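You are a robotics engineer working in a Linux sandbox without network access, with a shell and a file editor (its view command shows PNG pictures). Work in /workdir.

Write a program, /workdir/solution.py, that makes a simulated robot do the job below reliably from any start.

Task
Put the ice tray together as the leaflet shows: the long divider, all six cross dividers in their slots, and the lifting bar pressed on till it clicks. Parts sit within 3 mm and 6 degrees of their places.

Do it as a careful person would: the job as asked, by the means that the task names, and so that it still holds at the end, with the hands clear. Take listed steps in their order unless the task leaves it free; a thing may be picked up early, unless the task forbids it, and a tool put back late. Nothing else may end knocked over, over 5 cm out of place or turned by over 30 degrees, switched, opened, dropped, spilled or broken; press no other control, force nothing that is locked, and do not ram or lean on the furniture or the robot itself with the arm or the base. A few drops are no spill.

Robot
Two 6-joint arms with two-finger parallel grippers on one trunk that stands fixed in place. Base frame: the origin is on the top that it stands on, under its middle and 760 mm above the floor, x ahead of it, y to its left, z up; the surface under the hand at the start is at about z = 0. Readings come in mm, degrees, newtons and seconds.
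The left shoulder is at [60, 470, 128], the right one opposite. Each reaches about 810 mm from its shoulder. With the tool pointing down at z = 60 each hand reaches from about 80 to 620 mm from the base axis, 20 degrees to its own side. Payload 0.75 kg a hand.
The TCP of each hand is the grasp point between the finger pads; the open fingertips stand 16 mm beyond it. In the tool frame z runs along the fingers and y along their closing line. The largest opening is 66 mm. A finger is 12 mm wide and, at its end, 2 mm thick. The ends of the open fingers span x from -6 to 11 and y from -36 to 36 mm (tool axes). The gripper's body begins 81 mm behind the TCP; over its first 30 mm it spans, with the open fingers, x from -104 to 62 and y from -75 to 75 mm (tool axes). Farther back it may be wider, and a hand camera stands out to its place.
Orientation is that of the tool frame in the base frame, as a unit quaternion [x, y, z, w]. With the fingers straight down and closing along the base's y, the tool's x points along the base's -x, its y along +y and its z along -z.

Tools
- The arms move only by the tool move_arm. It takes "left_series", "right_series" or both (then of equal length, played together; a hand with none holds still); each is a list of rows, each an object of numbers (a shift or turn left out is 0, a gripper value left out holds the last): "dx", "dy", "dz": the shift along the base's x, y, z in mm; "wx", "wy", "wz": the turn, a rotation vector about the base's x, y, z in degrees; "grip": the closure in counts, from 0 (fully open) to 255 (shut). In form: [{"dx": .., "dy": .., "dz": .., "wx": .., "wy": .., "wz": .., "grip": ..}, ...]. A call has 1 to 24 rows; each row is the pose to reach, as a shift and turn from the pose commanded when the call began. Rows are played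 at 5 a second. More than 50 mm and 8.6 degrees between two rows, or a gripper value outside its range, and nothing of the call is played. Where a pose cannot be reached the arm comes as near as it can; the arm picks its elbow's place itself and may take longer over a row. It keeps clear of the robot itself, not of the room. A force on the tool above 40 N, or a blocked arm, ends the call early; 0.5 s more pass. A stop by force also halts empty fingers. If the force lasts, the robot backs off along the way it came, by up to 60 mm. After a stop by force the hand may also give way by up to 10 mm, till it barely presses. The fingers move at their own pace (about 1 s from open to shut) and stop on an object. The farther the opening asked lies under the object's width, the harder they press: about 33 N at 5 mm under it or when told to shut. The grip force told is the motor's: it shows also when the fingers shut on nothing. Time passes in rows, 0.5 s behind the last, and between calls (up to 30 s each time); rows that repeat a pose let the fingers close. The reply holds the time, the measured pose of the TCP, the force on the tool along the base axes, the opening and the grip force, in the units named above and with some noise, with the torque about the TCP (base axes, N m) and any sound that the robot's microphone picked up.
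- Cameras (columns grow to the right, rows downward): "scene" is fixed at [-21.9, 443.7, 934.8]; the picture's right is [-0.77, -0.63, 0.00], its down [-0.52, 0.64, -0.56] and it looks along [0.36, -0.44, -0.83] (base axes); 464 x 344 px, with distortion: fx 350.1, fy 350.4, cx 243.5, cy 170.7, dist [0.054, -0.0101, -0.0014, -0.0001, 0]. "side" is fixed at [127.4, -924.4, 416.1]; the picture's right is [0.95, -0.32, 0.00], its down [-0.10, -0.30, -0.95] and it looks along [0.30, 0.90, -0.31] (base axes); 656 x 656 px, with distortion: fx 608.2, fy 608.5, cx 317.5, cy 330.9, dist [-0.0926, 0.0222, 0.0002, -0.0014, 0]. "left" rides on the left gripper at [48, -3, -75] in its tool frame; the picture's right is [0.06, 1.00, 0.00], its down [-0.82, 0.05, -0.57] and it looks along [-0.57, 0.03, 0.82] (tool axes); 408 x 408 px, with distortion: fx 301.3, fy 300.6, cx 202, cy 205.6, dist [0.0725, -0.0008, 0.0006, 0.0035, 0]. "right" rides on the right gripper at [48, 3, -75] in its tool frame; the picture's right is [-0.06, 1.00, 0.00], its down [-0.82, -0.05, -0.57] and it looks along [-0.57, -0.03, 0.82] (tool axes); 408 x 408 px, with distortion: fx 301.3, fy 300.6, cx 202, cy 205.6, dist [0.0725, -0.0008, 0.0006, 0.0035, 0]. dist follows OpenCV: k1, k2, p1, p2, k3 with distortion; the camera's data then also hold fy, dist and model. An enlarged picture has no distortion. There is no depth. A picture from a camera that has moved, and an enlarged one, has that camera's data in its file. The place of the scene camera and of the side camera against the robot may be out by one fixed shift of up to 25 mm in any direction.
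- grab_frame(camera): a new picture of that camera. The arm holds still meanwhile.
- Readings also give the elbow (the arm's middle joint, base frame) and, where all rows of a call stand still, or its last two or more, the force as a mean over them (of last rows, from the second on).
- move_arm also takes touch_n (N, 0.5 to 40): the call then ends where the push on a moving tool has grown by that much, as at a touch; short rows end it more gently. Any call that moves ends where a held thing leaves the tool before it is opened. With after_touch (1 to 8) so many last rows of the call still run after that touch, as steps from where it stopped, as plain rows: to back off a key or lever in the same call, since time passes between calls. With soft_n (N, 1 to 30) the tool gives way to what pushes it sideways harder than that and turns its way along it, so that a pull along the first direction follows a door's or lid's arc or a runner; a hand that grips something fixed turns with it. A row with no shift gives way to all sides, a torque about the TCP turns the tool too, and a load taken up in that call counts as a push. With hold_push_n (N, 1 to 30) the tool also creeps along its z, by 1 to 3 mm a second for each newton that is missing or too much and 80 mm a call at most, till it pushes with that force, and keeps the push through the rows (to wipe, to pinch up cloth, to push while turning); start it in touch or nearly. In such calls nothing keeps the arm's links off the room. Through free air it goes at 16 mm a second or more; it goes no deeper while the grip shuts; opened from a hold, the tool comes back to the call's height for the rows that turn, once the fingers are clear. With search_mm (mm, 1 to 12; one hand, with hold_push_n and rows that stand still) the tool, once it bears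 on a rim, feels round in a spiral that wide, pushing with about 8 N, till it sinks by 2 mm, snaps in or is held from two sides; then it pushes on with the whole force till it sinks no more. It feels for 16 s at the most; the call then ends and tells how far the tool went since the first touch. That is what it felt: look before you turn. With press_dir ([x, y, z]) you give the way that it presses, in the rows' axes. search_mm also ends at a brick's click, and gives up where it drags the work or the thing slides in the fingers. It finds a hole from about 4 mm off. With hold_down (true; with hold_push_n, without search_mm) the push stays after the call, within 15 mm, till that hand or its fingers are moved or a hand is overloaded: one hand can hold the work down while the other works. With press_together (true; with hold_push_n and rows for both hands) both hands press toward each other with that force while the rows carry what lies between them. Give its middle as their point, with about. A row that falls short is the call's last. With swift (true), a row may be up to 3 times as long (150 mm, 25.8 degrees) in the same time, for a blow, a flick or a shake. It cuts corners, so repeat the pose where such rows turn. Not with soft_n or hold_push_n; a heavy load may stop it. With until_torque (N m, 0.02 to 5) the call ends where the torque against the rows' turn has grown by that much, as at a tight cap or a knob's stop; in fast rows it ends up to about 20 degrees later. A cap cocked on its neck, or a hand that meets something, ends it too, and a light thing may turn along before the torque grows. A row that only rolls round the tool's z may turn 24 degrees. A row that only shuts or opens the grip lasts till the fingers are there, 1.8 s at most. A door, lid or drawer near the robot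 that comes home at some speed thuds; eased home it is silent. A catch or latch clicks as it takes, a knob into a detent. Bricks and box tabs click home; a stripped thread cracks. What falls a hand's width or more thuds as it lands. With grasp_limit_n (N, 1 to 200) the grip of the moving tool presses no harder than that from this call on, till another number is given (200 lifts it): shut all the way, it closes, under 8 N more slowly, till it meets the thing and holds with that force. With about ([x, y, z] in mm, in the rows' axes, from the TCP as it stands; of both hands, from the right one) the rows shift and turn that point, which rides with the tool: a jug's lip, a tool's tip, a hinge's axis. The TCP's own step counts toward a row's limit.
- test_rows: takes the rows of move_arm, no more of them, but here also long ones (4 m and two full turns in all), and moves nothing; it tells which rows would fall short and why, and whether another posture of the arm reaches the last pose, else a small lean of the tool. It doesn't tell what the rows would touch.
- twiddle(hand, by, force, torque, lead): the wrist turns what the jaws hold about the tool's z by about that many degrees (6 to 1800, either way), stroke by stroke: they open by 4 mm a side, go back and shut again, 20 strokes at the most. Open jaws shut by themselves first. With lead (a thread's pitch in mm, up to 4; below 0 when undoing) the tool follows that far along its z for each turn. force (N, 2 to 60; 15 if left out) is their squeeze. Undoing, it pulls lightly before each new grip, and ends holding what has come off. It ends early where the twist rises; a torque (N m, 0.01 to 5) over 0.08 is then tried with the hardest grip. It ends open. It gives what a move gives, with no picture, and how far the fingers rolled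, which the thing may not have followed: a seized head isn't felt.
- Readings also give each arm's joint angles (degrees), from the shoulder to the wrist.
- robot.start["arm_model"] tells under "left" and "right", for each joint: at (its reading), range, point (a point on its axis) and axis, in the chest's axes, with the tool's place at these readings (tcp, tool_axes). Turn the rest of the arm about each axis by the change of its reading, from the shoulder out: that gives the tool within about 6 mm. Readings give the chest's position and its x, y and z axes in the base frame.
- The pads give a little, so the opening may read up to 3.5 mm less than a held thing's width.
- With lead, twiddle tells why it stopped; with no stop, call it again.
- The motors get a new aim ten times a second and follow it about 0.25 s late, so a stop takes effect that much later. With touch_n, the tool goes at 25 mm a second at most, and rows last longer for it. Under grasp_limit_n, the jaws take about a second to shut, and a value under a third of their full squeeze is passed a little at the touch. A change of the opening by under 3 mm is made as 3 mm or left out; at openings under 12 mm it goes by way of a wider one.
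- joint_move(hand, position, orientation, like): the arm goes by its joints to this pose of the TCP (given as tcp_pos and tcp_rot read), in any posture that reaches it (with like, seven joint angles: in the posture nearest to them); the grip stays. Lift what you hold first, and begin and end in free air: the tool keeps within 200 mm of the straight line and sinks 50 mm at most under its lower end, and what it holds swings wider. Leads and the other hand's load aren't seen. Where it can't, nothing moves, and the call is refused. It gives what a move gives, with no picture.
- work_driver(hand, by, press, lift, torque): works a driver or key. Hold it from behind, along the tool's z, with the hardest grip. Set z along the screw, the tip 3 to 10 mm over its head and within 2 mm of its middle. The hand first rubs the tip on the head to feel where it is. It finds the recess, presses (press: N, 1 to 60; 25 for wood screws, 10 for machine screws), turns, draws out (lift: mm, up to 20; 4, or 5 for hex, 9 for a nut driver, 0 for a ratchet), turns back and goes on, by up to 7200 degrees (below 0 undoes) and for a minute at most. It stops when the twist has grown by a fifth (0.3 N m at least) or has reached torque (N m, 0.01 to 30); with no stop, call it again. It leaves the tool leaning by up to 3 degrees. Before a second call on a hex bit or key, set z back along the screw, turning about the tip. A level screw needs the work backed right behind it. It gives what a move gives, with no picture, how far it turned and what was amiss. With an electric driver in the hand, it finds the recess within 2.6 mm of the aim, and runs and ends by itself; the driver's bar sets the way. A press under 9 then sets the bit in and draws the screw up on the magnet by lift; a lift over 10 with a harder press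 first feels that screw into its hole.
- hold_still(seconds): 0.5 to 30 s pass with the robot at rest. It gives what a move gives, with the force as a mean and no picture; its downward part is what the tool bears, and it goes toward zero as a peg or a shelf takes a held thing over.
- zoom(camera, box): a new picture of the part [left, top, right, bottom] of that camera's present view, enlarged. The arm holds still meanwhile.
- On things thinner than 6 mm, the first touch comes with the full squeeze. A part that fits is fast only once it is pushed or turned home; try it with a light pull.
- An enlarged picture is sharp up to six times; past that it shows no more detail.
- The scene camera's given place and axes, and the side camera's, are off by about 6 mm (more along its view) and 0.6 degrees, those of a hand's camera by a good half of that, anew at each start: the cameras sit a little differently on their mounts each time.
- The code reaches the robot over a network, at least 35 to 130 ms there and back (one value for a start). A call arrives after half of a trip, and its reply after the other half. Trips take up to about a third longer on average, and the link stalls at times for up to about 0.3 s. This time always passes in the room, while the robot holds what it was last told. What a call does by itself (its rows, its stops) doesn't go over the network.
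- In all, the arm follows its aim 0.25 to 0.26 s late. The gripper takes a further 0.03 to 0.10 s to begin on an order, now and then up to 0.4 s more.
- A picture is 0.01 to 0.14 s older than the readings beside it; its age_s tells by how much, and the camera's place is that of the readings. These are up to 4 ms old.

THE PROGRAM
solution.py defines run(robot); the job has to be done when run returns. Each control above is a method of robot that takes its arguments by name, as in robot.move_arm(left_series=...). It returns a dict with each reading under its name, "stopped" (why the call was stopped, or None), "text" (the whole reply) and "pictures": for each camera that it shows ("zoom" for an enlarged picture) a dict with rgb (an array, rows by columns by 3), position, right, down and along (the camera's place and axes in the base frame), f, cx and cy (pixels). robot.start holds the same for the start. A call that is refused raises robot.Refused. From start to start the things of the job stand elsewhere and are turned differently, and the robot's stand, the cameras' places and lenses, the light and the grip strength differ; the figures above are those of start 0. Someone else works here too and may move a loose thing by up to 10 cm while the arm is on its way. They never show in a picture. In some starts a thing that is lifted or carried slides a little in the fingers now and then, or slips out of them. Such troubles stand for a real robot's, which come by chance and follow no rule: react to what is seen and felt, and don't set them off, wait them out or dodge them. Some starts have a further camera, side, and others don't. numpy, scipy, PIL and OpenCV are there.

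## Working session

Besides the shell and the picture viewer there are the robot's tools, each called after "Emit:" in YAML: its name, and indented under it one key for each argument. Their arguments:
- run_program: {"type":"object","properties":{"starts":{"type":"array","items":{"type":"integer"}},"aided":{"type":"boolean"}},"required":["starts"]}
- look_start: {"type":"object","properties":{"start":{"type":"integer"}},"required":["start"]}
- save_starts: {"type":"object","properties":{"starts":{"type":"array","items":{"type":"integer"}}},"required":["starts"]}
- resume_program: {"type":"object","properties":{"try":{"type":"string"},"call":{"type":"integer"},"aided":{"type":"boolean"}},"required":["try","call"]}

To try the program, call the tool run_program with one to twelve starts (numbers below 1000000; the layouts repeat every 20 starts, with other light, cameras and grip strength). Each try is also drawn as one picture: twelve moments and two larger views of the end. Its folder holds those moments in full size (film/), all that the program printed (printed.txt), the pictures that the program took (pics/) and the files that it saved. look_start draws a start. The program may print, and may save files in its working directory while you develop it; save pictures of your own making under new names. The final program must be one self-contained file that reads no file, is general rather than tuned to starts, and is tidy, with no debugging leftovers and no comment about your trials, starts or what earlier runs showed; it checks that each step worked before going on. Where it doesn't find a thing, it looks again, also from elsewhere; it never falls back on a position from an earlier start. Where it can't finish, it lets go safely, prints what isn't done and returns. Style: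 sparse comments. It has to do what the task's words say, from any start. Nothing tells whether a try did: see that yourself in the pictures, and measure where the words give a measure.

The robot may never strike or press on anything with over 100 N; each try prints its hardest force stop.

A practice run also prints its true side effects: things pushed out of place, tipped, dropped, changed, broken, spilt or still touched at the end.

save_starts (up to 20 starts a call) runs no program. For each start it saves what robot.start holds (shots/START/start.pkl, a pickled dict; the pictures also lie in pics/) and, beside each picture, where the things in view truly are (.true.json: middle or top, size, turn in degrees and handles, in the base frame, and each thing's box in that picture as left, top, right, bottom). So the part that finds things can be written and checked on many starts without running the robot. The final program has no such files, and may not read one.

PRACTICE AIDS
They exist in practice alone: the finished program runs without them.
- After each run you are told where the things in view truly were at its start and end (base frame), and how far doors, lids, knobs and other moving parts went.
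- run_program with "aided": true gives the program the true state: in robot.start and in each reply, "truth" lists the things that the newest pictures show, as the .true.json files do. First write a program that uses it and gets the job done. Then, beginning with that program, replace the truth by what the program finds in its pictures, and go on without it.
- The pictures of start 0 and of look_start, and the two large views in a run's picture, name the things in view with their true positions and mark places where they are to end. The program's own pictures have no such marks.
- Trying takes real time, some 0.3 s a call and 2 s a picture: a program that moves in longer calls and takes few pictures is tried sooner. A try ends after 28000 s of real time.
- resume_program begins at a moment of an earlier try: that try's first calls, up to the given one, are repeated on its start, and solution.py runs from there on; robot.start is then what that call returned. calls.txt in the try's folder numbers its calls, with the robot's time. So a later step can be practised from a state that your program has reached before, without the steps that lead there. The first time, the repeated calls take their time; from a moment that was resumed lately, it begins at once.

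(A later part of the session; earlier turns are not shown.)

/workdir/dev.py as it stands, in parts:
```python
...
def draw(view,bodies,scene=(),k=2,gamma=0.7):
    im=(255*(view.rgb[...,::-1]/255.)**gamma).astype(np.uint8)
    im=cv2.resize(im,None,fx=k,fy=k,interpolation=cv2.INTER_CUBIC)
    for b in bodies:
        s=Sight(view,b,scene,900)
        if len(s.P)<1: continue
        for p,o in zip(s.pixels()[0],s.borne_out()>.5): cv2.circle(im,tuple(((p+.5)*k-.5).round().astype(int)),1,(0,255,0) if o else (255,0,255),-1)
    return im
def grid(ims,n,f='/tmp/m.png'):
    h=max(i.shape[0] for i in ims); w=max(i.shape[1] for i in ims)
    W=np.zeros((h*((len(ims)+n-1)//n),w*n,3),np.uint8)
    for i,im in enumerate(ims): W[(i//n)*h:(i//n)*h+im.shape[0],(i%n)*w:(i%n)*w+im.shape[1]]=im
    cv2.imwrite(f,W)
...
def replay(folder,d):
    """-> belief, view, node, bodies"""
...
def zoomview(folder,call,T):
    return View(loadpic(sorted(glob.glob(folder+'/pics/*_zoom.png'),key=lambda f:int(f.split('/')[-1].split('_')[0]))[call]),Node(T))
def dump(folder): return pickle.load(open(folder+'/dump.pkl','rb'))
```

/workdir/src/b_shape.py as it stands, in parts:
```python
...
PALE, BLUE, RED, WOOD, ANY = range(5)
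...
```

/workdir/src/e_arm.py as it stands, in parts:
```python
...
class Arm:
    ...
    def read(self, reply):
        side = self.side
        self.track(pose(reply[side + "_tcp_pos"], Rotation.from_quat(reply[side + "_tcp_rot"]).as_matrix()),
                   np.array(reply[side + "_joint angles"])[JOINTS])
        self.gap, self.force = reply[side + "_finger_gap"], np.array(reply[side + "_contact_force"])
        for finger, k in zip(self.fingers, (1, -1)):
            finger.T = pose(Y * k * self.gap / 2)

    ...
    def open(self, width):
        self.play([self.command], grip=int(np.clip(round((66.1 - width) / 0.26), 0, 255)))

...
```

```bash
cd /workdir && for s in 115 ; do echo == $s; grep -v '^\[.*\] m[0-9]' runs/039_start$s/log.txt | sed -n 1,50p | cut -c1-200; done; sed -n 28,50p runs/039_start115/calls.txt | cut -c1-260; grep '^\[ *\(3[2-9]\|4[0-6]\) ' runs/039_start115/log.txt | cut -c1-220; ls runs/039_start115 runs/039_start115/film
```

```text
== 115
[  0   0.0] plan {}
[  0   0.0] > survey
[  4   1.9] > find board 
[ 10  11.8] > find rack 
[ 13  17.3] > find tray 
[ 16  22.7] > locate lifting bar
[ 24  41.6] inspect [0.12, 0.45, 0.59, 0.37, 0.33, 0.34, 0.59, 0.61, 0.41] (array([ 284.8, -308.4,   13.4]), array([-3.9,  0.1,  9.2]))
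[ 28  58.8] > find tray 
[ 32  64.4] > slide_tray 
[ 46  84.2] gap 5.9 3
[ 46  84.2] TROUBLE the right hand did not get the grip it meant
[ 46  84.2] > withdraw
[ 50  94.2] > survey
[ 52  94.2] > find board 
[ 55 100.0] > find rack 
[ 58 104.7] > find tray 
[ 61 109.6] > locate lifting bar
[ 69 128.5] inspect [0.56, 0.56, 0.47, 0.4, 0.34, 0.25, 0.57, 0.57, 0.33] (array([ 279.5, -313.9,   12.6]), array([-0.4, -0.1, 10. ]))
[ 75 150.1] inspect [0.57, 0.57, 0.59, 0.38, 0.32, 0.35, 0.53, 0.59, 0.35] (array([ 289.2, -315.7,   15.3]), array([-4.6,  0.3,  8.9]))
[ 83 173.9] inspect [0.55, 0.31, 0.5, 0.32, 0.33, 0.35, 0.54, 0.55, 0.35] (array([ 277.7, -315.1,   14.2]), array([-0.5, -0.1, 10. ]))
[ 94 203.1] inspect [0.47, 0.34, 0.43, 0.34, 0.31, 0.32, 0.47, 0.47, 0.25] (array([ 282.1, -314.7,   16. ]), array([-1.3, -0.2,  9.9]))
[101 222.0] inspect [-0.22, 0.11, -0.16, 0.13, 0.07] (array([302.5, 164.5,  24.3]), array([ 9. , -2.3, -3.7]))
[105 232.1] inspect [-0.23, -0.27, 0.1, 0.1, -0.26] (array([347.4, 140.4,  30.6]), array([ 5.3, -8.1, -2.5]))
[112 250.0] inspect [-0.29, 0.04, 0.06, 0.05, 0.14] (array([361.2, 279.8,  27.4]), array([-5. ,  7.9, -3.4]))
[112 250.0] inspect [0.12, 0.18, 0.12, 0.16, 0.19] (array([365.1,  27.2,   9. ]), array([-2.8, -9.5, -1.1]))
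[115 258.9] inspect [-0.09, 0.03, 0.02, 0.13, 0.13] (array([355.7, 155.3,  38.6]), array([-8.7,  0.8, -4.9]))
[119 269.6] inspect [-0.11, -0.01, 0.31, 0.11, 0.29, 0.19, 0.12, 0.24, 0.19] (array([363.8, 174.5,  27.7]), array([-5.1, -7.5,  4.2]))
[121 277.8] > slide_tray 
[133 294.3] gap 2.5 3
[134 296.5] behind [-0.1 -0.3  0. ] [ 2.4  5.9 -0.1]
[140 304.2] > pick long divider
[140 304.2] grasp long divider (-9.7, 'right', 0, False, array([-3.2,  0. , 33. ])) (-9.4, 'right', 0, False, array([ 3.2,  0. , 33. ]))
[150 318.1] at grasp [ 0.4 -0.9  0.1 -0.4  0.1  0.1]
[152 320.1] gap 2.2 3.0
[155 323.1] in hand [-0.6 -0.1  0.1 -0.2  0.8  0.1]
[155 323.1] > insert long divider
[161 331.0] error [ 1.7 -0.4 57.5  0.5  0.3  0. ] [ 0.2 -0.   1.   0.1  0.7  0.1]
[165 334.7] error [ 0.9  0.  37.6  0.4  0.  -0.2] [0.3 0.  1.2 0.3 0.5 0.1]
[169 343.2] error [ 0.1 -0.8 18.4 -0.5  0.2  0.1] [0.5 0.1 1.3 0.4 0.4 0. ]
[172 346.5] error [-0.5 -0.6 -0.2 -0.3  0.   0.1] [-0.2  0.2  0.8  0.4  0.5 -0. ]
[172 346.5] > release long divider
[177 352.2] seated (True, array([-0.1, -0.1,  0.2,  0.9, -0.1,  0. ]))
[177 352.2] grasp cross divider 1 (-9.7, 'left', 0, False, array([16. , -0. , 41.7])) (-9.3, 'left', 0, False, array([-16. ,   0. ,  41.7]))
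[177 352.2] > pick cross divider 1
[177 352.2] grasp cross divider 1 (-9.7, 'left', 0, False, array([16. , -0. , 41.7])) (-9.3, 'left', 0, False, array([-16. ,   0. ,  41.7]))
[192 374.9] at grasp [-0.3  0.1 -0.  -0.2  0.   0.2]
[194 376.8] gap 2.2 3.0
[197 379.6] in hand [ 0.3 -0.1  1.1  0.  -0.3  0.2]
[197 379.6] > insert cross divider 1
[203 389.3] error [ 3.1 -0.7 56.8 -0.3 -1.9 -0.1] [ 1.3 -0.1 -0.5 -0.2 -2.5  0.1]
28 58.8 s move_arm
29 63.6 s move_arm
30 64.4 s move_arm
31 64.5 s zoom
32 65.2 s zoom
33 67.2 s move_arm
34 69.8 s move_arm
35 71.8 s move_arm
36 73.8 s move_arm
37 75.8 s move_arm
38 75.9 s zoom
39 76.0 s zoom
40 78.4 s move_arm
41 78.5 s zoom
42 78.6 s zoom
43 80.7 s move_arm
44 81.9 s move_arm
45 83.2 s move_arm
46 84.2 s move_arm
47 85.1 s move_arm
48 87.9 s move_arm
49 92.8 s move_arm
50 94.2 s move_arm
[ 32  64.4] m0 creep left [ 1.4  0.2 -0.  -0.5 -0.6 -1.2]
[ 32  64.4] m032 L tray     q=0.95 d=[-0.1  3.1  0.2 -0.1 -0.  -0.7] s=[4.1 3.  0.7 0.1 0.1 0.6] t=0.5
[ 32  64.4] > slide_tray 
[ 38  75.8] m0 creep left [ 0.1 -0.2 -0.3 -0.9 -1.3 -0. ]
[ 39  75.8] m0 creep right [ 0.4 -0.2  0.7 -0.1 -0.4  0.1]
[ 39  75.8] m033 L tray     q=0.95 d=[-0.2  0.1 -0.1 -0.1 -0.  -0. ] s=[0.7 0.7 0.5 0.1 0.1 0.2] t=0.4
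[ 39  75.8] m034 R tray     q=0.72 d=[ 3.6  0.9 -4.9 -0.1 -0.2 -0. ] s=[2.4 2.2 2.6 0.4 0.3 0.4] t=0.6
[ 41  78.4] m0 creep left [ 0.  -0.  -0.2 -0.1 -0.3  0. ]
[ 42  78.4] m0 creep right [-0.3  0.3  0.8 -0.6 -1.6  0.2]
[ 42  78.4] m035 L tray     q=0.96 d=[-0.4 -0.   0.1 -0.   0.  -0.1] s=[0.8 0.8 0.4 0.1 0.1 0.3] t=0.5
[ 42  78.4] m036 R tray     q=0.70 d=[-0.9  0.3  1.2  0.3  0.9  0.1] s=[0.9 0.8 0.8 0.2 0.2 0.3] t=0.6
[ 46  84.2] gap 5.9 3
[ 46  84.2] TROUBLE the right hand did not get the grip it meant
[ 46  84.2] > withdraw
runs/039_start115:
calls.txt
dump.pkl
film
film.png
log.txt
pics
printed.txt
solution.py

runs/039_start115/film:
00_0s.png
01_33s.png
02_64s.png
03_99s.png
04_150s.png
05_229s.png
06_293s.png
07_407s.png
08_564s.png
09_737s.png
10_817s.png
11_915s.png
```

```bash
cd /workdir && grep -v '^\[.*\] m[0-9]' runs/039_start116/log.txt | sed -n 95,170p | cut -c1-200
```

```text
[309 446.8] in hand [-0.2  0.1 -0.3  0.3  0.5  0. ]
[309 446.8] > insert cross divider 1
[316 458.0] error [-0.6 -1.4 55.4 -0.6 -2.6 -0. ] [ 1.5 -0.1 -1.2  0.  -2.1  0.1]
[324 466.8] error [ 0.1 -0.  40.8  0.  -0.4 -0.2] [ 1.4 -0.2 -1.3 -0.  -2.2  0.1]
[328 476.0] error [ 0.2 -0.3 17.6 -0.   0.2  0.2] [ 1.1 -0.3 -1.4 -0.1 -1.7  0.2]
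[331 480.4] error [-0.4 -0.3  0.6 -0.1  0.5  0.4] [ 1.  -0.2 -1.  -0.1 -1.4  0. ]
[331 480.4] > release cross divider 1
[336 488.4] seated (True, array([-0.3, -0.2,  0.8, -1.1,  0.4,  0.1]))
[336 488.4] > review
[342 496.5] seated (True, array([-0.3, -0.7,  0.7, -2.1, -0.1, -0. ])) (True, array([ 0.1, -0.7,  1. , -2.2,  0.1,  0.3])) (True, array([ 0.1, -1. ,  0.9, -2. ,  0.1,  0.2])) (True, array([-0. ,  0.4,
[342 496.5] > locate lifting bar
[350 523.0] inspect [0.14, 0.32, 0.88, 0.63, 0.88, 0.45, 0.88, 0.88, 0.46] (array([ 319.3, -300.4,   16.1]), array([-10. ,   0.5,   0. ]))
[350 523.0] > pick lifting bar
[350 523.0] grasp lifting bar (2.0, 'right', 8, False, array([-96.8, -13. ,   5. ])) (2.4, 'right', 8, False, array([-103.2,  -13. ,    5. ]))
[362 547.6] at grasp [ 0.9  1.1  1.1 -0.4  0.2 -0.1]
[364 549.6] gap 9.0 10
[367 552.5] in hand [ 1.  -1.9 -0.1  0.3 -0.  -0.5]
[367 552.5] > hand_over lifting bar
[369 558.0] in hand [-0.5  4.2  0.1  0.4 -0.   3.7]
[381 575.4] at grasp [-1.1 -2.5  1.   0.  -0.  -0.4]
[383 577.7] gap 11.2 12.0
[388 585.9] in hand [3.  0.1 0.9 0.  1.7 0.2]
[388 585.9] > insert lifting bar
[392 590.7] error [ 8.7  2.3 40.5 -0.   1.6  1.6] [ 8.1 -0.1  5.9 -0.9  3.4  0.1]
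[393 590.7] TROUBLE the lifting bar sits badly in the hand
[393 590.7] > withdraw
[394 599.9] > recover 
[395 599.9] > set_down lifting bar
[398 613.7] FORCE left [-2.3  3.8 16.8] [178.2 211.7  31.3]
[400 618.9] > find board 
[403 623.2] > locate lifting bar
[411 641.8] inspect [0.88, 0.88, 0.46, 0.48, 0.39, 0.47, 0.88, 0.87, 0.47] (array([176.9, 197.6,  -0.9]), array([ 0.3,  0.1, 10. ]))
[411 641.8] > pick lifting bar
[411 641.8] grasp lifting bar (-8.9, 'left', 0, False, array([-3.2,  0. , 35. ])) (-7.8, 'left', 0, False, array([ 3.2,  0. , 35. ]))
[422 668.4] at grasp [-0.2  0.5 -1.   0.1 -0.3 -0.1]
[424 670.4] gap 11.0 12.0
[427 673.3] in hand [-0.5 -0.3  0.  -1.2  0.2 -0.2]
[427 673.3] > insert lifting bar
[431 679.2] error [-0.2  2.1 42.5  1.5  0.2  0.6] [ 1.  -0.4  0.9 -0.6 -0.1 -0. ]
[435 685.0] error [-0.1 -0.5 25.2  0.3  0.1  0.2] [ 0.8 -0.4  1.4 -0.4 -0.1  0.1]
[438 693.5] error [ 0.8 -0.5 11.1 -0.7  0.  -0.2] [ 1.7 -0.6  0.4 -1.2 -0.2  0.1]
[441 701.4] error [ 1.  -0.8  1.7  0.   0.6 -0.1] [ 2.4 -0.6  0.5 -1.4  0.2  0.1]
[444 705.8] error [ 1.1 -0.5  1.6  0.1  0.6 -0.2] [ 2.6 -0.6  0.6 -1.6  0.4  0.1]
[444 705.8] > press left
[445 710.3] press 10 [-1.8  0.8 15.5] 0.2 
[446 711.4] FORCE left [-2.6  2.5 20.6] [257.5 -19.4  66.8]
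[446 711.4] press 15 [-2.6  2.5 20.6] 0.6 
[447 712.4] FORCE left [-1.9  3.8 23.9] [257.9 -20.6  66.9]
[447 712.4] press 20 [-1.9  3.8 23.9] 0.5 
[448 713.4] FORCE left [-1.2  3.4 26.5] [258.5 -21.7  65.7]
[448 713.4] SOUND heard: snap
[448 713.4] press 25 [-1.2  3.4 26.5] 1.6 snap
[449 714.6] > release lifting bar
[454 719.2] seated (True, array([ 0.7, -0.3,  0.5,  2.3,  0.1, -0. ]))
[454 719.2] > review
[460 727.3] seated (True, array([-0.3, -0.7,  0.5, -3.2, -0. , -0.1])) (True, array([ 0.1, -0.9,  1.2, -2.9,  0.4,  0.1])) (True, array([-0. , -1.5,  0.8, -3. ,  0.4,  0. ])) (True, array([ 0. ,  0.2,
[461 727.3] > slide_tray 
[475 761.9] gap 2.4 3
[476 764.4] behind [ 2.7 -0.6  0. ] [-5.  -4.8 -1.8]
[482 773.3] > withdraw
[485 780.3] tray [340.4 -20.7  -0.1] -7.5
[485 780.3] rack [309.6 258.2  -0.2] -87.8
[485 780.3] board [ 298. -287.    0.] -93.6
[485 780.3] left offsets [ 0.3  0.2  0.1 -0.5 -0.2 -0.6]
[485 780.3] right offsets [ 1.4 -0.   0.1 -2.5 -0.3 -3.6]
[485 780.3] cpu 205.751554123
```

```bash
cd /workdir && grep -v '^\[.*\] m[0-9]' runs/039_start115/log.txt | grep -A32 "> review" | head -80 | cut -c1-200; grep 'lifting' runs/039_start115/log.txt | grep ' m[0-9]' | head -40 | cut -c1-160; cat t6.py
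```

```text
[464 739.3] > review
[470 746.8] seated (True, array([ 0.1, -0.1,  0.8,  0.8,  0.2, -0.1])) (True, array([-0.5, -0.1,  0.6, -0.4,  1.6, -0.4])) (True, array([-0.5, -0.2,  0.7, -0.7,  1.4, -0.4])) (True, array([-0.5, -0.5,
[470 746.8] > locate lifting bar
[478 775.4] inspect [0.57, 0.62, 0.55, 0.43, 0.29, 0.33, 0.57, 0.57, 0.33] (array([ 277.8, -313. ,   13.5]), array([-0., -0., 10.]))
[478 775.4] > pick lifting bar
[478 775.4] grasp lifting bar (-7.0, 'right', 0, False, array([ 3.2,  0. , 35. ])) (-6.4, 'right', 0, False, array([-3.2,  0. , 35. ]))
[488 797.5] at grasp [-0.4 -0.1 -0.3  0.6  2.2  0.3]
[490 799.4] gap 10.9 12.0
[493 802.2] in hand [ 1.9  0.2 -0.3  1.3 -1.1  0.2]
[493 802.2] > insert lifting bar
[497 807.8] error [-6.8  0.4 46.8 -1.9 -0.4 -0.2] [-4.1 -0.1  4.7 -0.2 -0.7  0.2]
[505 816.8] error [-1.2  0.  25.2 -0.2  0.1  0.1] [-4.8 -0.2  4.9 -0.6 -0.5  0.2]
[508 824.4] error [ 0.1 -0.1 12.1 -0.3 -0.1 -0. ] [-4.8 -0.2  4.8 -0.8 -0.5  0.2]
[511 832.3] error [-1.1  0.4  1.9  0.5 -0.5  0.3] [-6.9 -0.3  4.5 -0.7 -0.7  0.2]
[514 839.3] error [-1.3  0.4  2.3  0.1  0.3  0.1] [-7.2 -0.3  5.1 -0.8 -0.2  0. ]
[514 839.3] > press right
[515 846.1] FORCE right [-2.8 -1.1 19.4] [280.9 -18.3  61.6]
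[515 846.1] press 10 [-2.8 -1.1 19.4] 0.7 
[516 847.1] FORCE right [-2.8 -1.8 21.3] [281.2 -17.8  61.4]
[516 847.1] press 15 [-2.8 -1.8 21.3] 0.9 
[517 848.0] FORCE right [-3.1 -2.8 25. ] [281.8 -16.2  60.5]
[517 848.0] SOUND heard: snap
[517 848.0] press 20 [-3.1 -2.8 25. ] 1.8 snap
[518 849.2] > release lifting bar
[523 852.8] seated (True, array([-0.4, -0.7, -0.5, -2. , -0.5,  0.2]))
[523 852.8] > review
[529 861.1] seated (True, array([ 0.4, -0.2,  0.8,  0.2,  0.2,  0. ])) (True, array([-0.7, -0.2,  0.2, -0.3,  1.3, -0.2])) (True, array([-0.7, -0.6,  0.5, -1. ,  1.2, -0.2])) (True, array([-0.5, -0.5,
[530 861.1] > slide_tray 
[545 895.9] gap 2.5 3
[546 898.1] behind [0.4 0.3 0. ] [-2.7 -4.2 -1.8]
[552 906.5] > withdraw
[555 915.1] tray [336.8  -3.6   0.1] -24.9
[555 915.1] rack [315.6 244.   -0.2] 93.7
[555 915.1] board [ 307.4 -313.4    0. ] -90.6
[555 915.1] left offsets [ 0.6 -0.3  0.9 -1.4 -2.2  4.9]
[555 915.1] right offsets [-1.6  0.4 -0.9  3.1  0.8  1.5]
[555 915.1] cpu 294.3377159
[ 24  41.6] m021 F lifting  q=0.46 d=[-1.9  4.6  0.   6.   0.9  1.3] s=[ 6.  7.  7. 10.  8.  3.] t=0.8
[ 24  41.6] m022 F lifting  q=0.36 d=[ -1.4  10.7   9.4 -47.    1.    1.5] s=[ 6.  7.  7. 10.  8.  3.] t=0.6
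[ 24  41.6] m023 F lifting  q=0.40 d=[ 0.3  4.6 11.4 44.2 -3.3  0.7] s=[ 6.  7.  7. 10.  8.  3.] t=0.4
[ 24  41.6] m024 F lifting  q=0.38 d=[-0.8 13.6 -6.3 23.5  0.2 -1. ] s=[ 6.  7.  7. 10.  8.  3.] t=0.5
[ 24  41.6] m025 F lifting  q=0.29 d=[  2.4 -24.9  -1.8 -21.5 -14.3   7.8] s=[ 6.  7.  7. 10.  8.  3.] t=0.7
[ 24  41.6] m026 F lifting  q=0.31 d=[  2.7  -3.9 -10.5  -8.6  -1.9   0.1] s=[5. 2. 3. 5. 2. 2.] t=0.6
[ 24  41.6] m027 F lifting  q=0.39 d=[-30.2  -0.1  -0.2  -0.3   0.3   0. ] s=[5. 2. 3. 5. 2. 2.] t=0.7
[ 24  41.6] m028 F lifting  q=0.37 d=[26.2  0.4  1.   2.7  2.9  0.1] s=[5. 2. 3. 5. 2. 2.] t=0.6
[ 24  41.6] m029 F lifting  q=0.29 d=[ 5.8 -8.4 -7.   2.3  0.8  0.6] s=[5. 2. 3. 5. 2. 2.] t=0.7
[ 69 128.5] m046 F lifting  q=0.48 d=[-1.7  1.9 12.5 -3.7 -0.6  0.9] s=[ 6.  7.  7. 10.  8.  3.] t=1.1
[ 69 128.5] m047 F lifting  q=0.40 d=[ -1.7  -5.2  14.1 -71.   -0.1   0.6] s=[ 6.  7.  7. 10.  8.  3.] t=0.7
[ 69 128.5] m048 F lifting  q=0.41 d=[-2.9  2.9  9.4 42.8  1.3  2.7] s=[ 6.  7.  7. 10.  8.  3.] t=0.7
[ 69 128.5] m049 F lifting  q=0.36 d=[-0.2 13.  -4.5 19.  -0.5 -0.4] s=[ 6.  7.  7. 10.  8.  3.] t=0.7
[ 69 128.5] m050 F lifting  q=0.29 d=[  2.7 -22.8  -3.3 -19.8 -12.5   8.5] s=[ 6.  7.  7. 10.  8.  3.] t=0.7
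[ 69 128.5] m051 F lifting  q=0.16 d=[-2.3 -0.   2.4 -9.3  0.2  0.3] s=[5. 2. 3. 5. 2. 2.] t=0.5
[ 69 128.5] m052 F lifting  q=0.42 d=[-30.6  -1.3  -0.7  -2.1  -0.8   0.5] s=[5. 2. 3. 5. 2. 2.] t=0.6
[ 69 128.5] m053 F lifting  q=0.42 d=[30.4  0.3  0.1  0.5  0.9 -0.3] s=[5. 2. 3. 5. 2. 2.] t=0.6
[ 69 128.5] m054 F lifting  q=0.17 d=[-2.  -0.1  2.5 -2.9 -1.   0. ] s=[5. 2. 3. 5. 2. 2.] t=0.6
[ 75 150.1] m057 F lifting  q=0.48 d=[25.8  5.  14.  -1.5 -0.4  0.6] s=[ 6.  7.  7. 10.  8.  3.] t=0.9
[ 75 150.1] m058 F lifting  q=0.34 d=[ 27.3   0.6  10.2 -62.1  -2.6   3.5] s=[ 6.  7.  7. 10.  8.  3.] t=0.6
[ 75 150.1] m059 F lifting  q=0.41 d=[24.4  1.9 11.3 42.5  1.   1.5] s=[ 6.  7.  7. 10.  8.  3.] t=0.6
[ 75 150.1] m060 F lifting  q=0.36 d=[18.6 13.9 -5.  23.7 -1.  -0.3] s=[ 6.  7.  7. 10.  8.  3.] t=0.7
[ 75 150.1] m061 F lifting  q=0.22 d=[ 22.2 -26.6  -4.1 -18.8   8.2  -8.1] s=[ 6.  7.  7. 10.  8.  3.] t=0.7
[ 75 150.1] m062 F lifting  q=0.25 d=[-1.2 -3.5 -4.9 -6.1 -1.7 -1.2] s=[5. 2. 3. 5. 2. 2.] t=0.5
[ 75 150.1] m063 F lifting  q=0.42 d=[-23.2  -0.2  -0.1  -0.8  -0.3  -0.2] s=[5. 2. 3. 5. 2. 2.] t=0.6
[ 75 150.1] m064 F lifting  q=0.40 d=[30.7  0.2  0.   0.4  0.   0.1] s=[5. 2. 3. 5. 2. 2.] t=0.7
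[ 75 150.1] m065 F lifting  q=0.24 d=[-1.5 -3.8 -5.6 -6.9 -1.1 -0.7] s=[5. 2. 3. 5. 2. 2.] t=0.5
[ 83 173.9] m069 F lifting  q=0.38 d=[-35.3   1.3  14.   -2.8  -0.8   5.4] s=[ 6.  7.  7. 10.  8.  3.] t=1.1
[ 83 173.9] m070 F lifting  q=0.20 d=[-33.8   5.5  -2.1 -27.2   1.6   4.6] s=[ 6.  7.  7. 10.  8.  3.] t=0.7
[ 83 173.9] m071 F lifting  q=0.30 d=[-34.4   2.5  13.4  54.1  -5.6   5.8] s=[ 6.  7.  7. 10.  8.  3.] t=0.7
[ 83 173.9] m072 F lifting  q=0.28 d=[-27.9   9.2  -5.6  12.2   4.2  -2. ] s=[ 6.  7.  7. 10.  8.  3.] t=0.7
[ 83 173.9] m073 F lifting  q=0.25 d=[-24.3 -27.5  -5.3 -23.6 -20.1   8.8] s=[ 6.  7.  7. 10.  8.  3.] t=0.8
[ 83 173.9] m074 F lifting  q=0.17 d=[-1.3 -0.7  2.2 -8.3 -0.9  0.1] s=[5. 2. 3. 5. 2. 2.] t=0.6
[ 83 173.9] m075 F lifting  q=0.38 d=[-30.8  -0.3   0.1  -0.5   0.1   0.1] s=[5. 2. 3. 5. 2. 2.] t=0.6
[ 83 173.9] m076 F lifting  q=0.39 d=[30.6 -0.1  0.  -0.1 -0.1  0. ] s=[5. 2. 3. 5. 2. 2.] t=0.7
[ 83 173.9] m077 F lifting  q=0.17 d=[-1.3 -0.7  2.2 -8.3 -0.9  0.1] s=[5. 2. 3. 5. 2. 2.] t=0.7
[ 94 203.1] m082 F lifting  q=0.38 d=[-25.3   9.3  15.8  -8.2  -0.3   1.6] s=[ 6.  7.  7. 10.  8.  3.] t=1.1
[ 94 203.1] m083 F lifting  q=0.28 d=[-18.3  14.4  -5.3 -30.2  -1.9   0.8] s=[ 6.  7.  7. 10.  8.  3.] t=0.7
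[ 94 203.1] m084 F lifting  q=0.28 d=[-17.5   2.2  21.7  44.4  -4.   -0.9] s=[ 6.  7.  7. 10.  8.  3.] t=0.7
[ 94 203.1] m085 F lifting  q=0.31 d=[-18.2   9.9 -11.8  22.3   0.3   1.6] s=[ 6.  7.  7. 10.  8.  3.] t=0.6
import sys
exec(open('dev.py').read())
folder='runs/'+sys.argv[1]; D={d['n']:d for d in dump(folder)}
ims=[]
for n in map(int,sys.argv[3:]):
    d=D[n]; b,view,node,bodies=replay(folder,d)
    node.T=d['found']
    im=draw(view,bodies,b.scene+[x for x in bodies if x not in b.scene],k=1.25)
    cv2.putText(im,f"m{n} {d['name']} {d['q']:.2f}",(5,20),0,0.6,(0,255,255),2); ims.append(im)
grid(ims,int(sys.argv[2]))
```

```bash
cd /workdir && ls runs/039_start115/pics | sed -n 1,30p; ls runs/039_start115/pics | wc -l; ls -la runs/039_start115/dump.pkl; cat dev.py | head -80; cat src/z_debug.py | head -120
```

```text
000_left.json
000_left.png
000_right.json
000_right.png
000_scene.json
000_scene.png
000_side.json
000_side.png
002_zoom.json
002_zoom.png
004_zoom.json
004_zoom.png
008_zoom.json
008_zoom.png
012_zoom.json
012_zoom.png
016_zoom.json
016_zoom.png
020_zoom.json
020_zoom.png
024_zoom.json
024_zoom.png
027_zoom.json
027_zoom.png
031_zoom.json
031_zoom.png
034_zoom.json
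034_zoom.png
041_zoom.json
041_zoom.png
434
-rw-r--r-- 1 agent agent 1734150 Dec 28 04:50 runs/039_start115/dump.pkl
import json,glob,time,pickle
def log(*a): pass
for _f in sorted(glob.glob('/workdir/src/[a-y]_*.py')): exec(compile(open(_f).read(),_f,'exec'))
np.set_printoptions(precision=1,suppress=True,linewidth=200)
class Fake:
    def __init__(s,n): s.start=pickle.load(open(f'/workdir/shots/{n}/start.pkl','rb'))
def things(n):
    out={}
    for f in glob.glob(f'/workdir/shots/{n}/pics/*.true.json'):
        for t in json.load(open(f))['things']:
            out.setdefault(t['name'],{})[tuple(t['centre'])]=t
    return {k:list(v.values()) for k,v in out.items()}
def loadpic(f):
    p=json.load(open(f[:-4]+'.json')); p['rgb']=cv2.imread(f)[...,::-1].copy(); return p
def draw(view,bodies,scene=(),k=2,gamma=0.7):
    im=(255*(view.rgb[...,::-1]/255.)**gamma).astype(np.uint8)
    im=cv2.resize(im,None,fx=k,fy=k,interpolation=cv2.INTER_CUBIC)
    for b in bodies:
        s=Sight(view,b,scene,900)
        if len(s.P)<1: continue
        for p,o in zip(s.pixels()[0],s.borne_out()>.5): cv2.circle(im,tuple(((p+.5)*k-.5).round().astype(int)),1,(0,255,0) if o else (255,0,255),-1)
    return im
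def grid(ims,n,f='/tmp/m.png'):
    h=max(i.shape[0] for i in ims); w=max(i.shape[1] for i in ims)
    W=np.zeros((h*((len(ims)+n-1)//n),w*n,3),np.uint8)
    for i,im in enumerate(ims): W[(i//n)*h:(i//n)*h+im.shape[0],(i%n)*w:(i%n)*w+im.shape[1]]=im
    cv2.imwrite(f,W)
_shapes={}
def shape_of(kind):
    if kind not in _shapes: _shapes[kind]=globals()[kind[0]+'_shape'](*kind[1])
    return _shapes[kind]
def replay(folder,d):
    """-> belief, view, node, bodies"""
    view=View(loadpic(sorted(glob.glob(folder+'/pics/*_zoom.png'),key=lambda f:int(f.split('/')[-1].split('_')[0]))[d['call']]),Node(d['camera']))
    node=Node(d['node'],name=d['name']); b=Belief(); bodies=[]
    for kind,T,rides,own in d['scene']:
        n=Node(inv(d['node'])@T,node,shape_of(kind)) if rides else Node(T,None,shape_of(kind))
        b.scene.append(n)
        if own: bodies.append(n)
    k=b.block(node); b.covariance[k,k]=d['spread']
    return b,view,node,bodies
def zoomview(folder,call,T):
    return View(loadpic(sorted(glob.glob(folder+'/pics/*_zoom.png'),key=lambda f:int(f.split('/')[-1].split('_')[0]))[call]),Node(T))
def dump(folder): return pickle.load(open(folder+'/dump.pkl','rb'))


# ---------------------------------------------------------------- DEBUG
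import time, pickle, traceback
np.set_printoptions(precision=1, suppress=True, linewidth=200)
_log = open("log.txt", "w")
_state = {"n": 0, "call": 0, "clock": 0, "truth": {}, "job": None}


def log(*a):
    print(f"[{_state['call']:3d} {_state['clock']:5.1f}]", *a, file=_log, flush=True)


def draw(view, bodies, scene):
    im = (255 * (view.rgb[..., ::-1] / 255.) ** 0.7).astype(np.uint8)
    k = 2
    im = cv2.resize(im, None, fx=k, fy=k, interpolation=cv2.INTER_CUBIC)
    for b in bodies:
        s = Sight(view, b, scene, 700)
        if len(s.P) < 1:
            continue
        uv, _ = s.pixels()
        for p, o in zip(uv, s.borne_out() > 0.5):
            cv2.circle(im, tuple(((p + .5) * k - .5).round().astype(int)), 1, (0, 255, 0) if o else (255, 0, 255), -1)
    return im


_match = Belief.match
_dump = []
_vinit = View.__init__


def vinit(self, *a):
    _vinit(self, *a)
    self.call = _state["zoom"] = _state.get("zoom", -1) + 1


View.__init__ = vinit
for _n in ("tray", "long", "cross", "bar", "rack", "board", "finger", "palm"):
    def _wrap(f, n):
        def g(*a):
            shape = f(*a)
            shape.kind = (n, a)
            return shape
        return g
    globals()[_n + "_shape"] = _wrap(globals()[_n + "_shape"], _n)


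def match(self, views, node, bodies, *a, **o):
    t = time.process_time()
    view = views[0]
    q, T, fit = _match(self, views, node, bodies, *a, **o)
    _state["n"] += 1
    scene = self.scene + [b for b in bodies if b not in self.scene]
    _dump.append(dict(n=_state["n"], call=view.call, camera=view.camera.world(), views=[(v.call, v.camera.world()) for v in views], node=node.world(), name=node.name, o={k: v for k, v in o.items() if k != "scene"}, q=q,
                      found=node.world() @ inv(node.T) @ T, spread=self.spread(node, view.camera),
                      scene=[(b.shape.kind, b.world(), b.rides_on(node), b in bodies) for b in scene]))
    sig = np.sqrt(np.diag(self.spread(node, view.camera)))
    job = _state["job"]
    cam = "L" if view.camera is job.left.camera else "R" if view.camera is job.right.camera else "F"
    log(f"m{_state['n']:03d} {cam} {node.name or 'jaws':8.8s} {'W' if 'slack' in o else ''}q={q:.2f} d={untwist(inv(node.T) @ T)} s={sig} t={time.process_time() - t:.1f}")
    if PICS:
        old, node.T = node.T, T
        im = np.hstack([draw(v, bodies, self.scene + [b for b in bodies if b not in self.scene]) for v in views])
        node.T = old
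        cv2.putText(im, f"m{_state['n']:03d} {cam} {node.name} {q:.2f}", (5, 25), 0, 0.8, (0, 255, 255), 2)
        cv2.imwrite(f"m{_state['n']:03d}.jpg", im, [cv2.IMWRITE_JPEG_QUALITY, 88])
    return q, T, fit


Belief.match = match


class Spy:
    def __init__(self, robot):
        self._r, self.start, self.Refused = robot, robot.start, robot.Refused

    def __getattr__(self, name):
        f = getattr(self._r, name)

        def call(**k):
            drop = _state.pop("drop", None) if name == "move_arm" else None
            if drop is not None:
                (key, rows), = k.items()
                rows = rows[:max(1, int(round(drop * len(rows))))]
                rows = rows[:16] + [dict(rows[:16][-1], grip=g) for g in (255, 255, 190, 190, 190, 255, 255, 255)]
                if _state["wide"]:
                    rows = [dict(r, grip=140) if r.get("grip") == 190 else r for r in rows]
                r = dict(f(**{key: rows}), stopped="injected drop left the tool")
                log("INJECT drop at", np.array(r[key[:-7] + "_tcp_pos"]))
            else:
                r = f(**k)
            _state["call"] += 1
            _state["clock"] = r.get("clock", _state["clock"])
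            for side in ("left", "right"):
                if name != "zoom" and norm(r[side + "_contact_force"]) > 17:
                    log("FORCE", side, np.array(r[side + "_contact_force"]), np.array(r[side + "_tcp_pos"]))
            if r.get("stopped"):
                log("STOPPED", name, r["stopped"])
            for line in r.get("text", "").split("\n"):
                if any(w in line.lower() for w in ("sound", "click", "thud", "heard")):
                    log("SOUND", line[:200])
            return r
        return call


_init = Job.__init__


def init(self, robot):
    _state["job"] = self
    _init(self, robot)


Job.__init__ = init


def traced(cls, name):
    f = getattr(cls, name)
```

```bash
cd /workdir && cat > t20.py <<'EOF'
import sys
exec(open('dev.py').read())
folder='runs/'+sys.argv[1]; D={d['n']:d for d in dump(folder)}
ims=[]
for n in map(int,sys.argv[2:]):
    d=D[n]; b,view,node,bodies=replay(folder,d)
    node.T=d['found']
    for call,T in d['views']:
        v=zoomview(folder,call,T)
        ims.append(draw(v,bodies,b.scene+[x for x in bodies if x not in b.scene],k=1.25))
    for call,T in d['views']:
        v=zoomview(folder,call,T)
        ims.append(cv2.resize(cv2.cvtColor((255*v.colours[RED]).astype(np.uint8),cv2.COLOR_GRAY2BGR),None,fx=1.25,fy=1.25))
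grid(ims,len(d['views']))
EOF
python3 t20.py 039_start115 46
```

```text
(no output)
```

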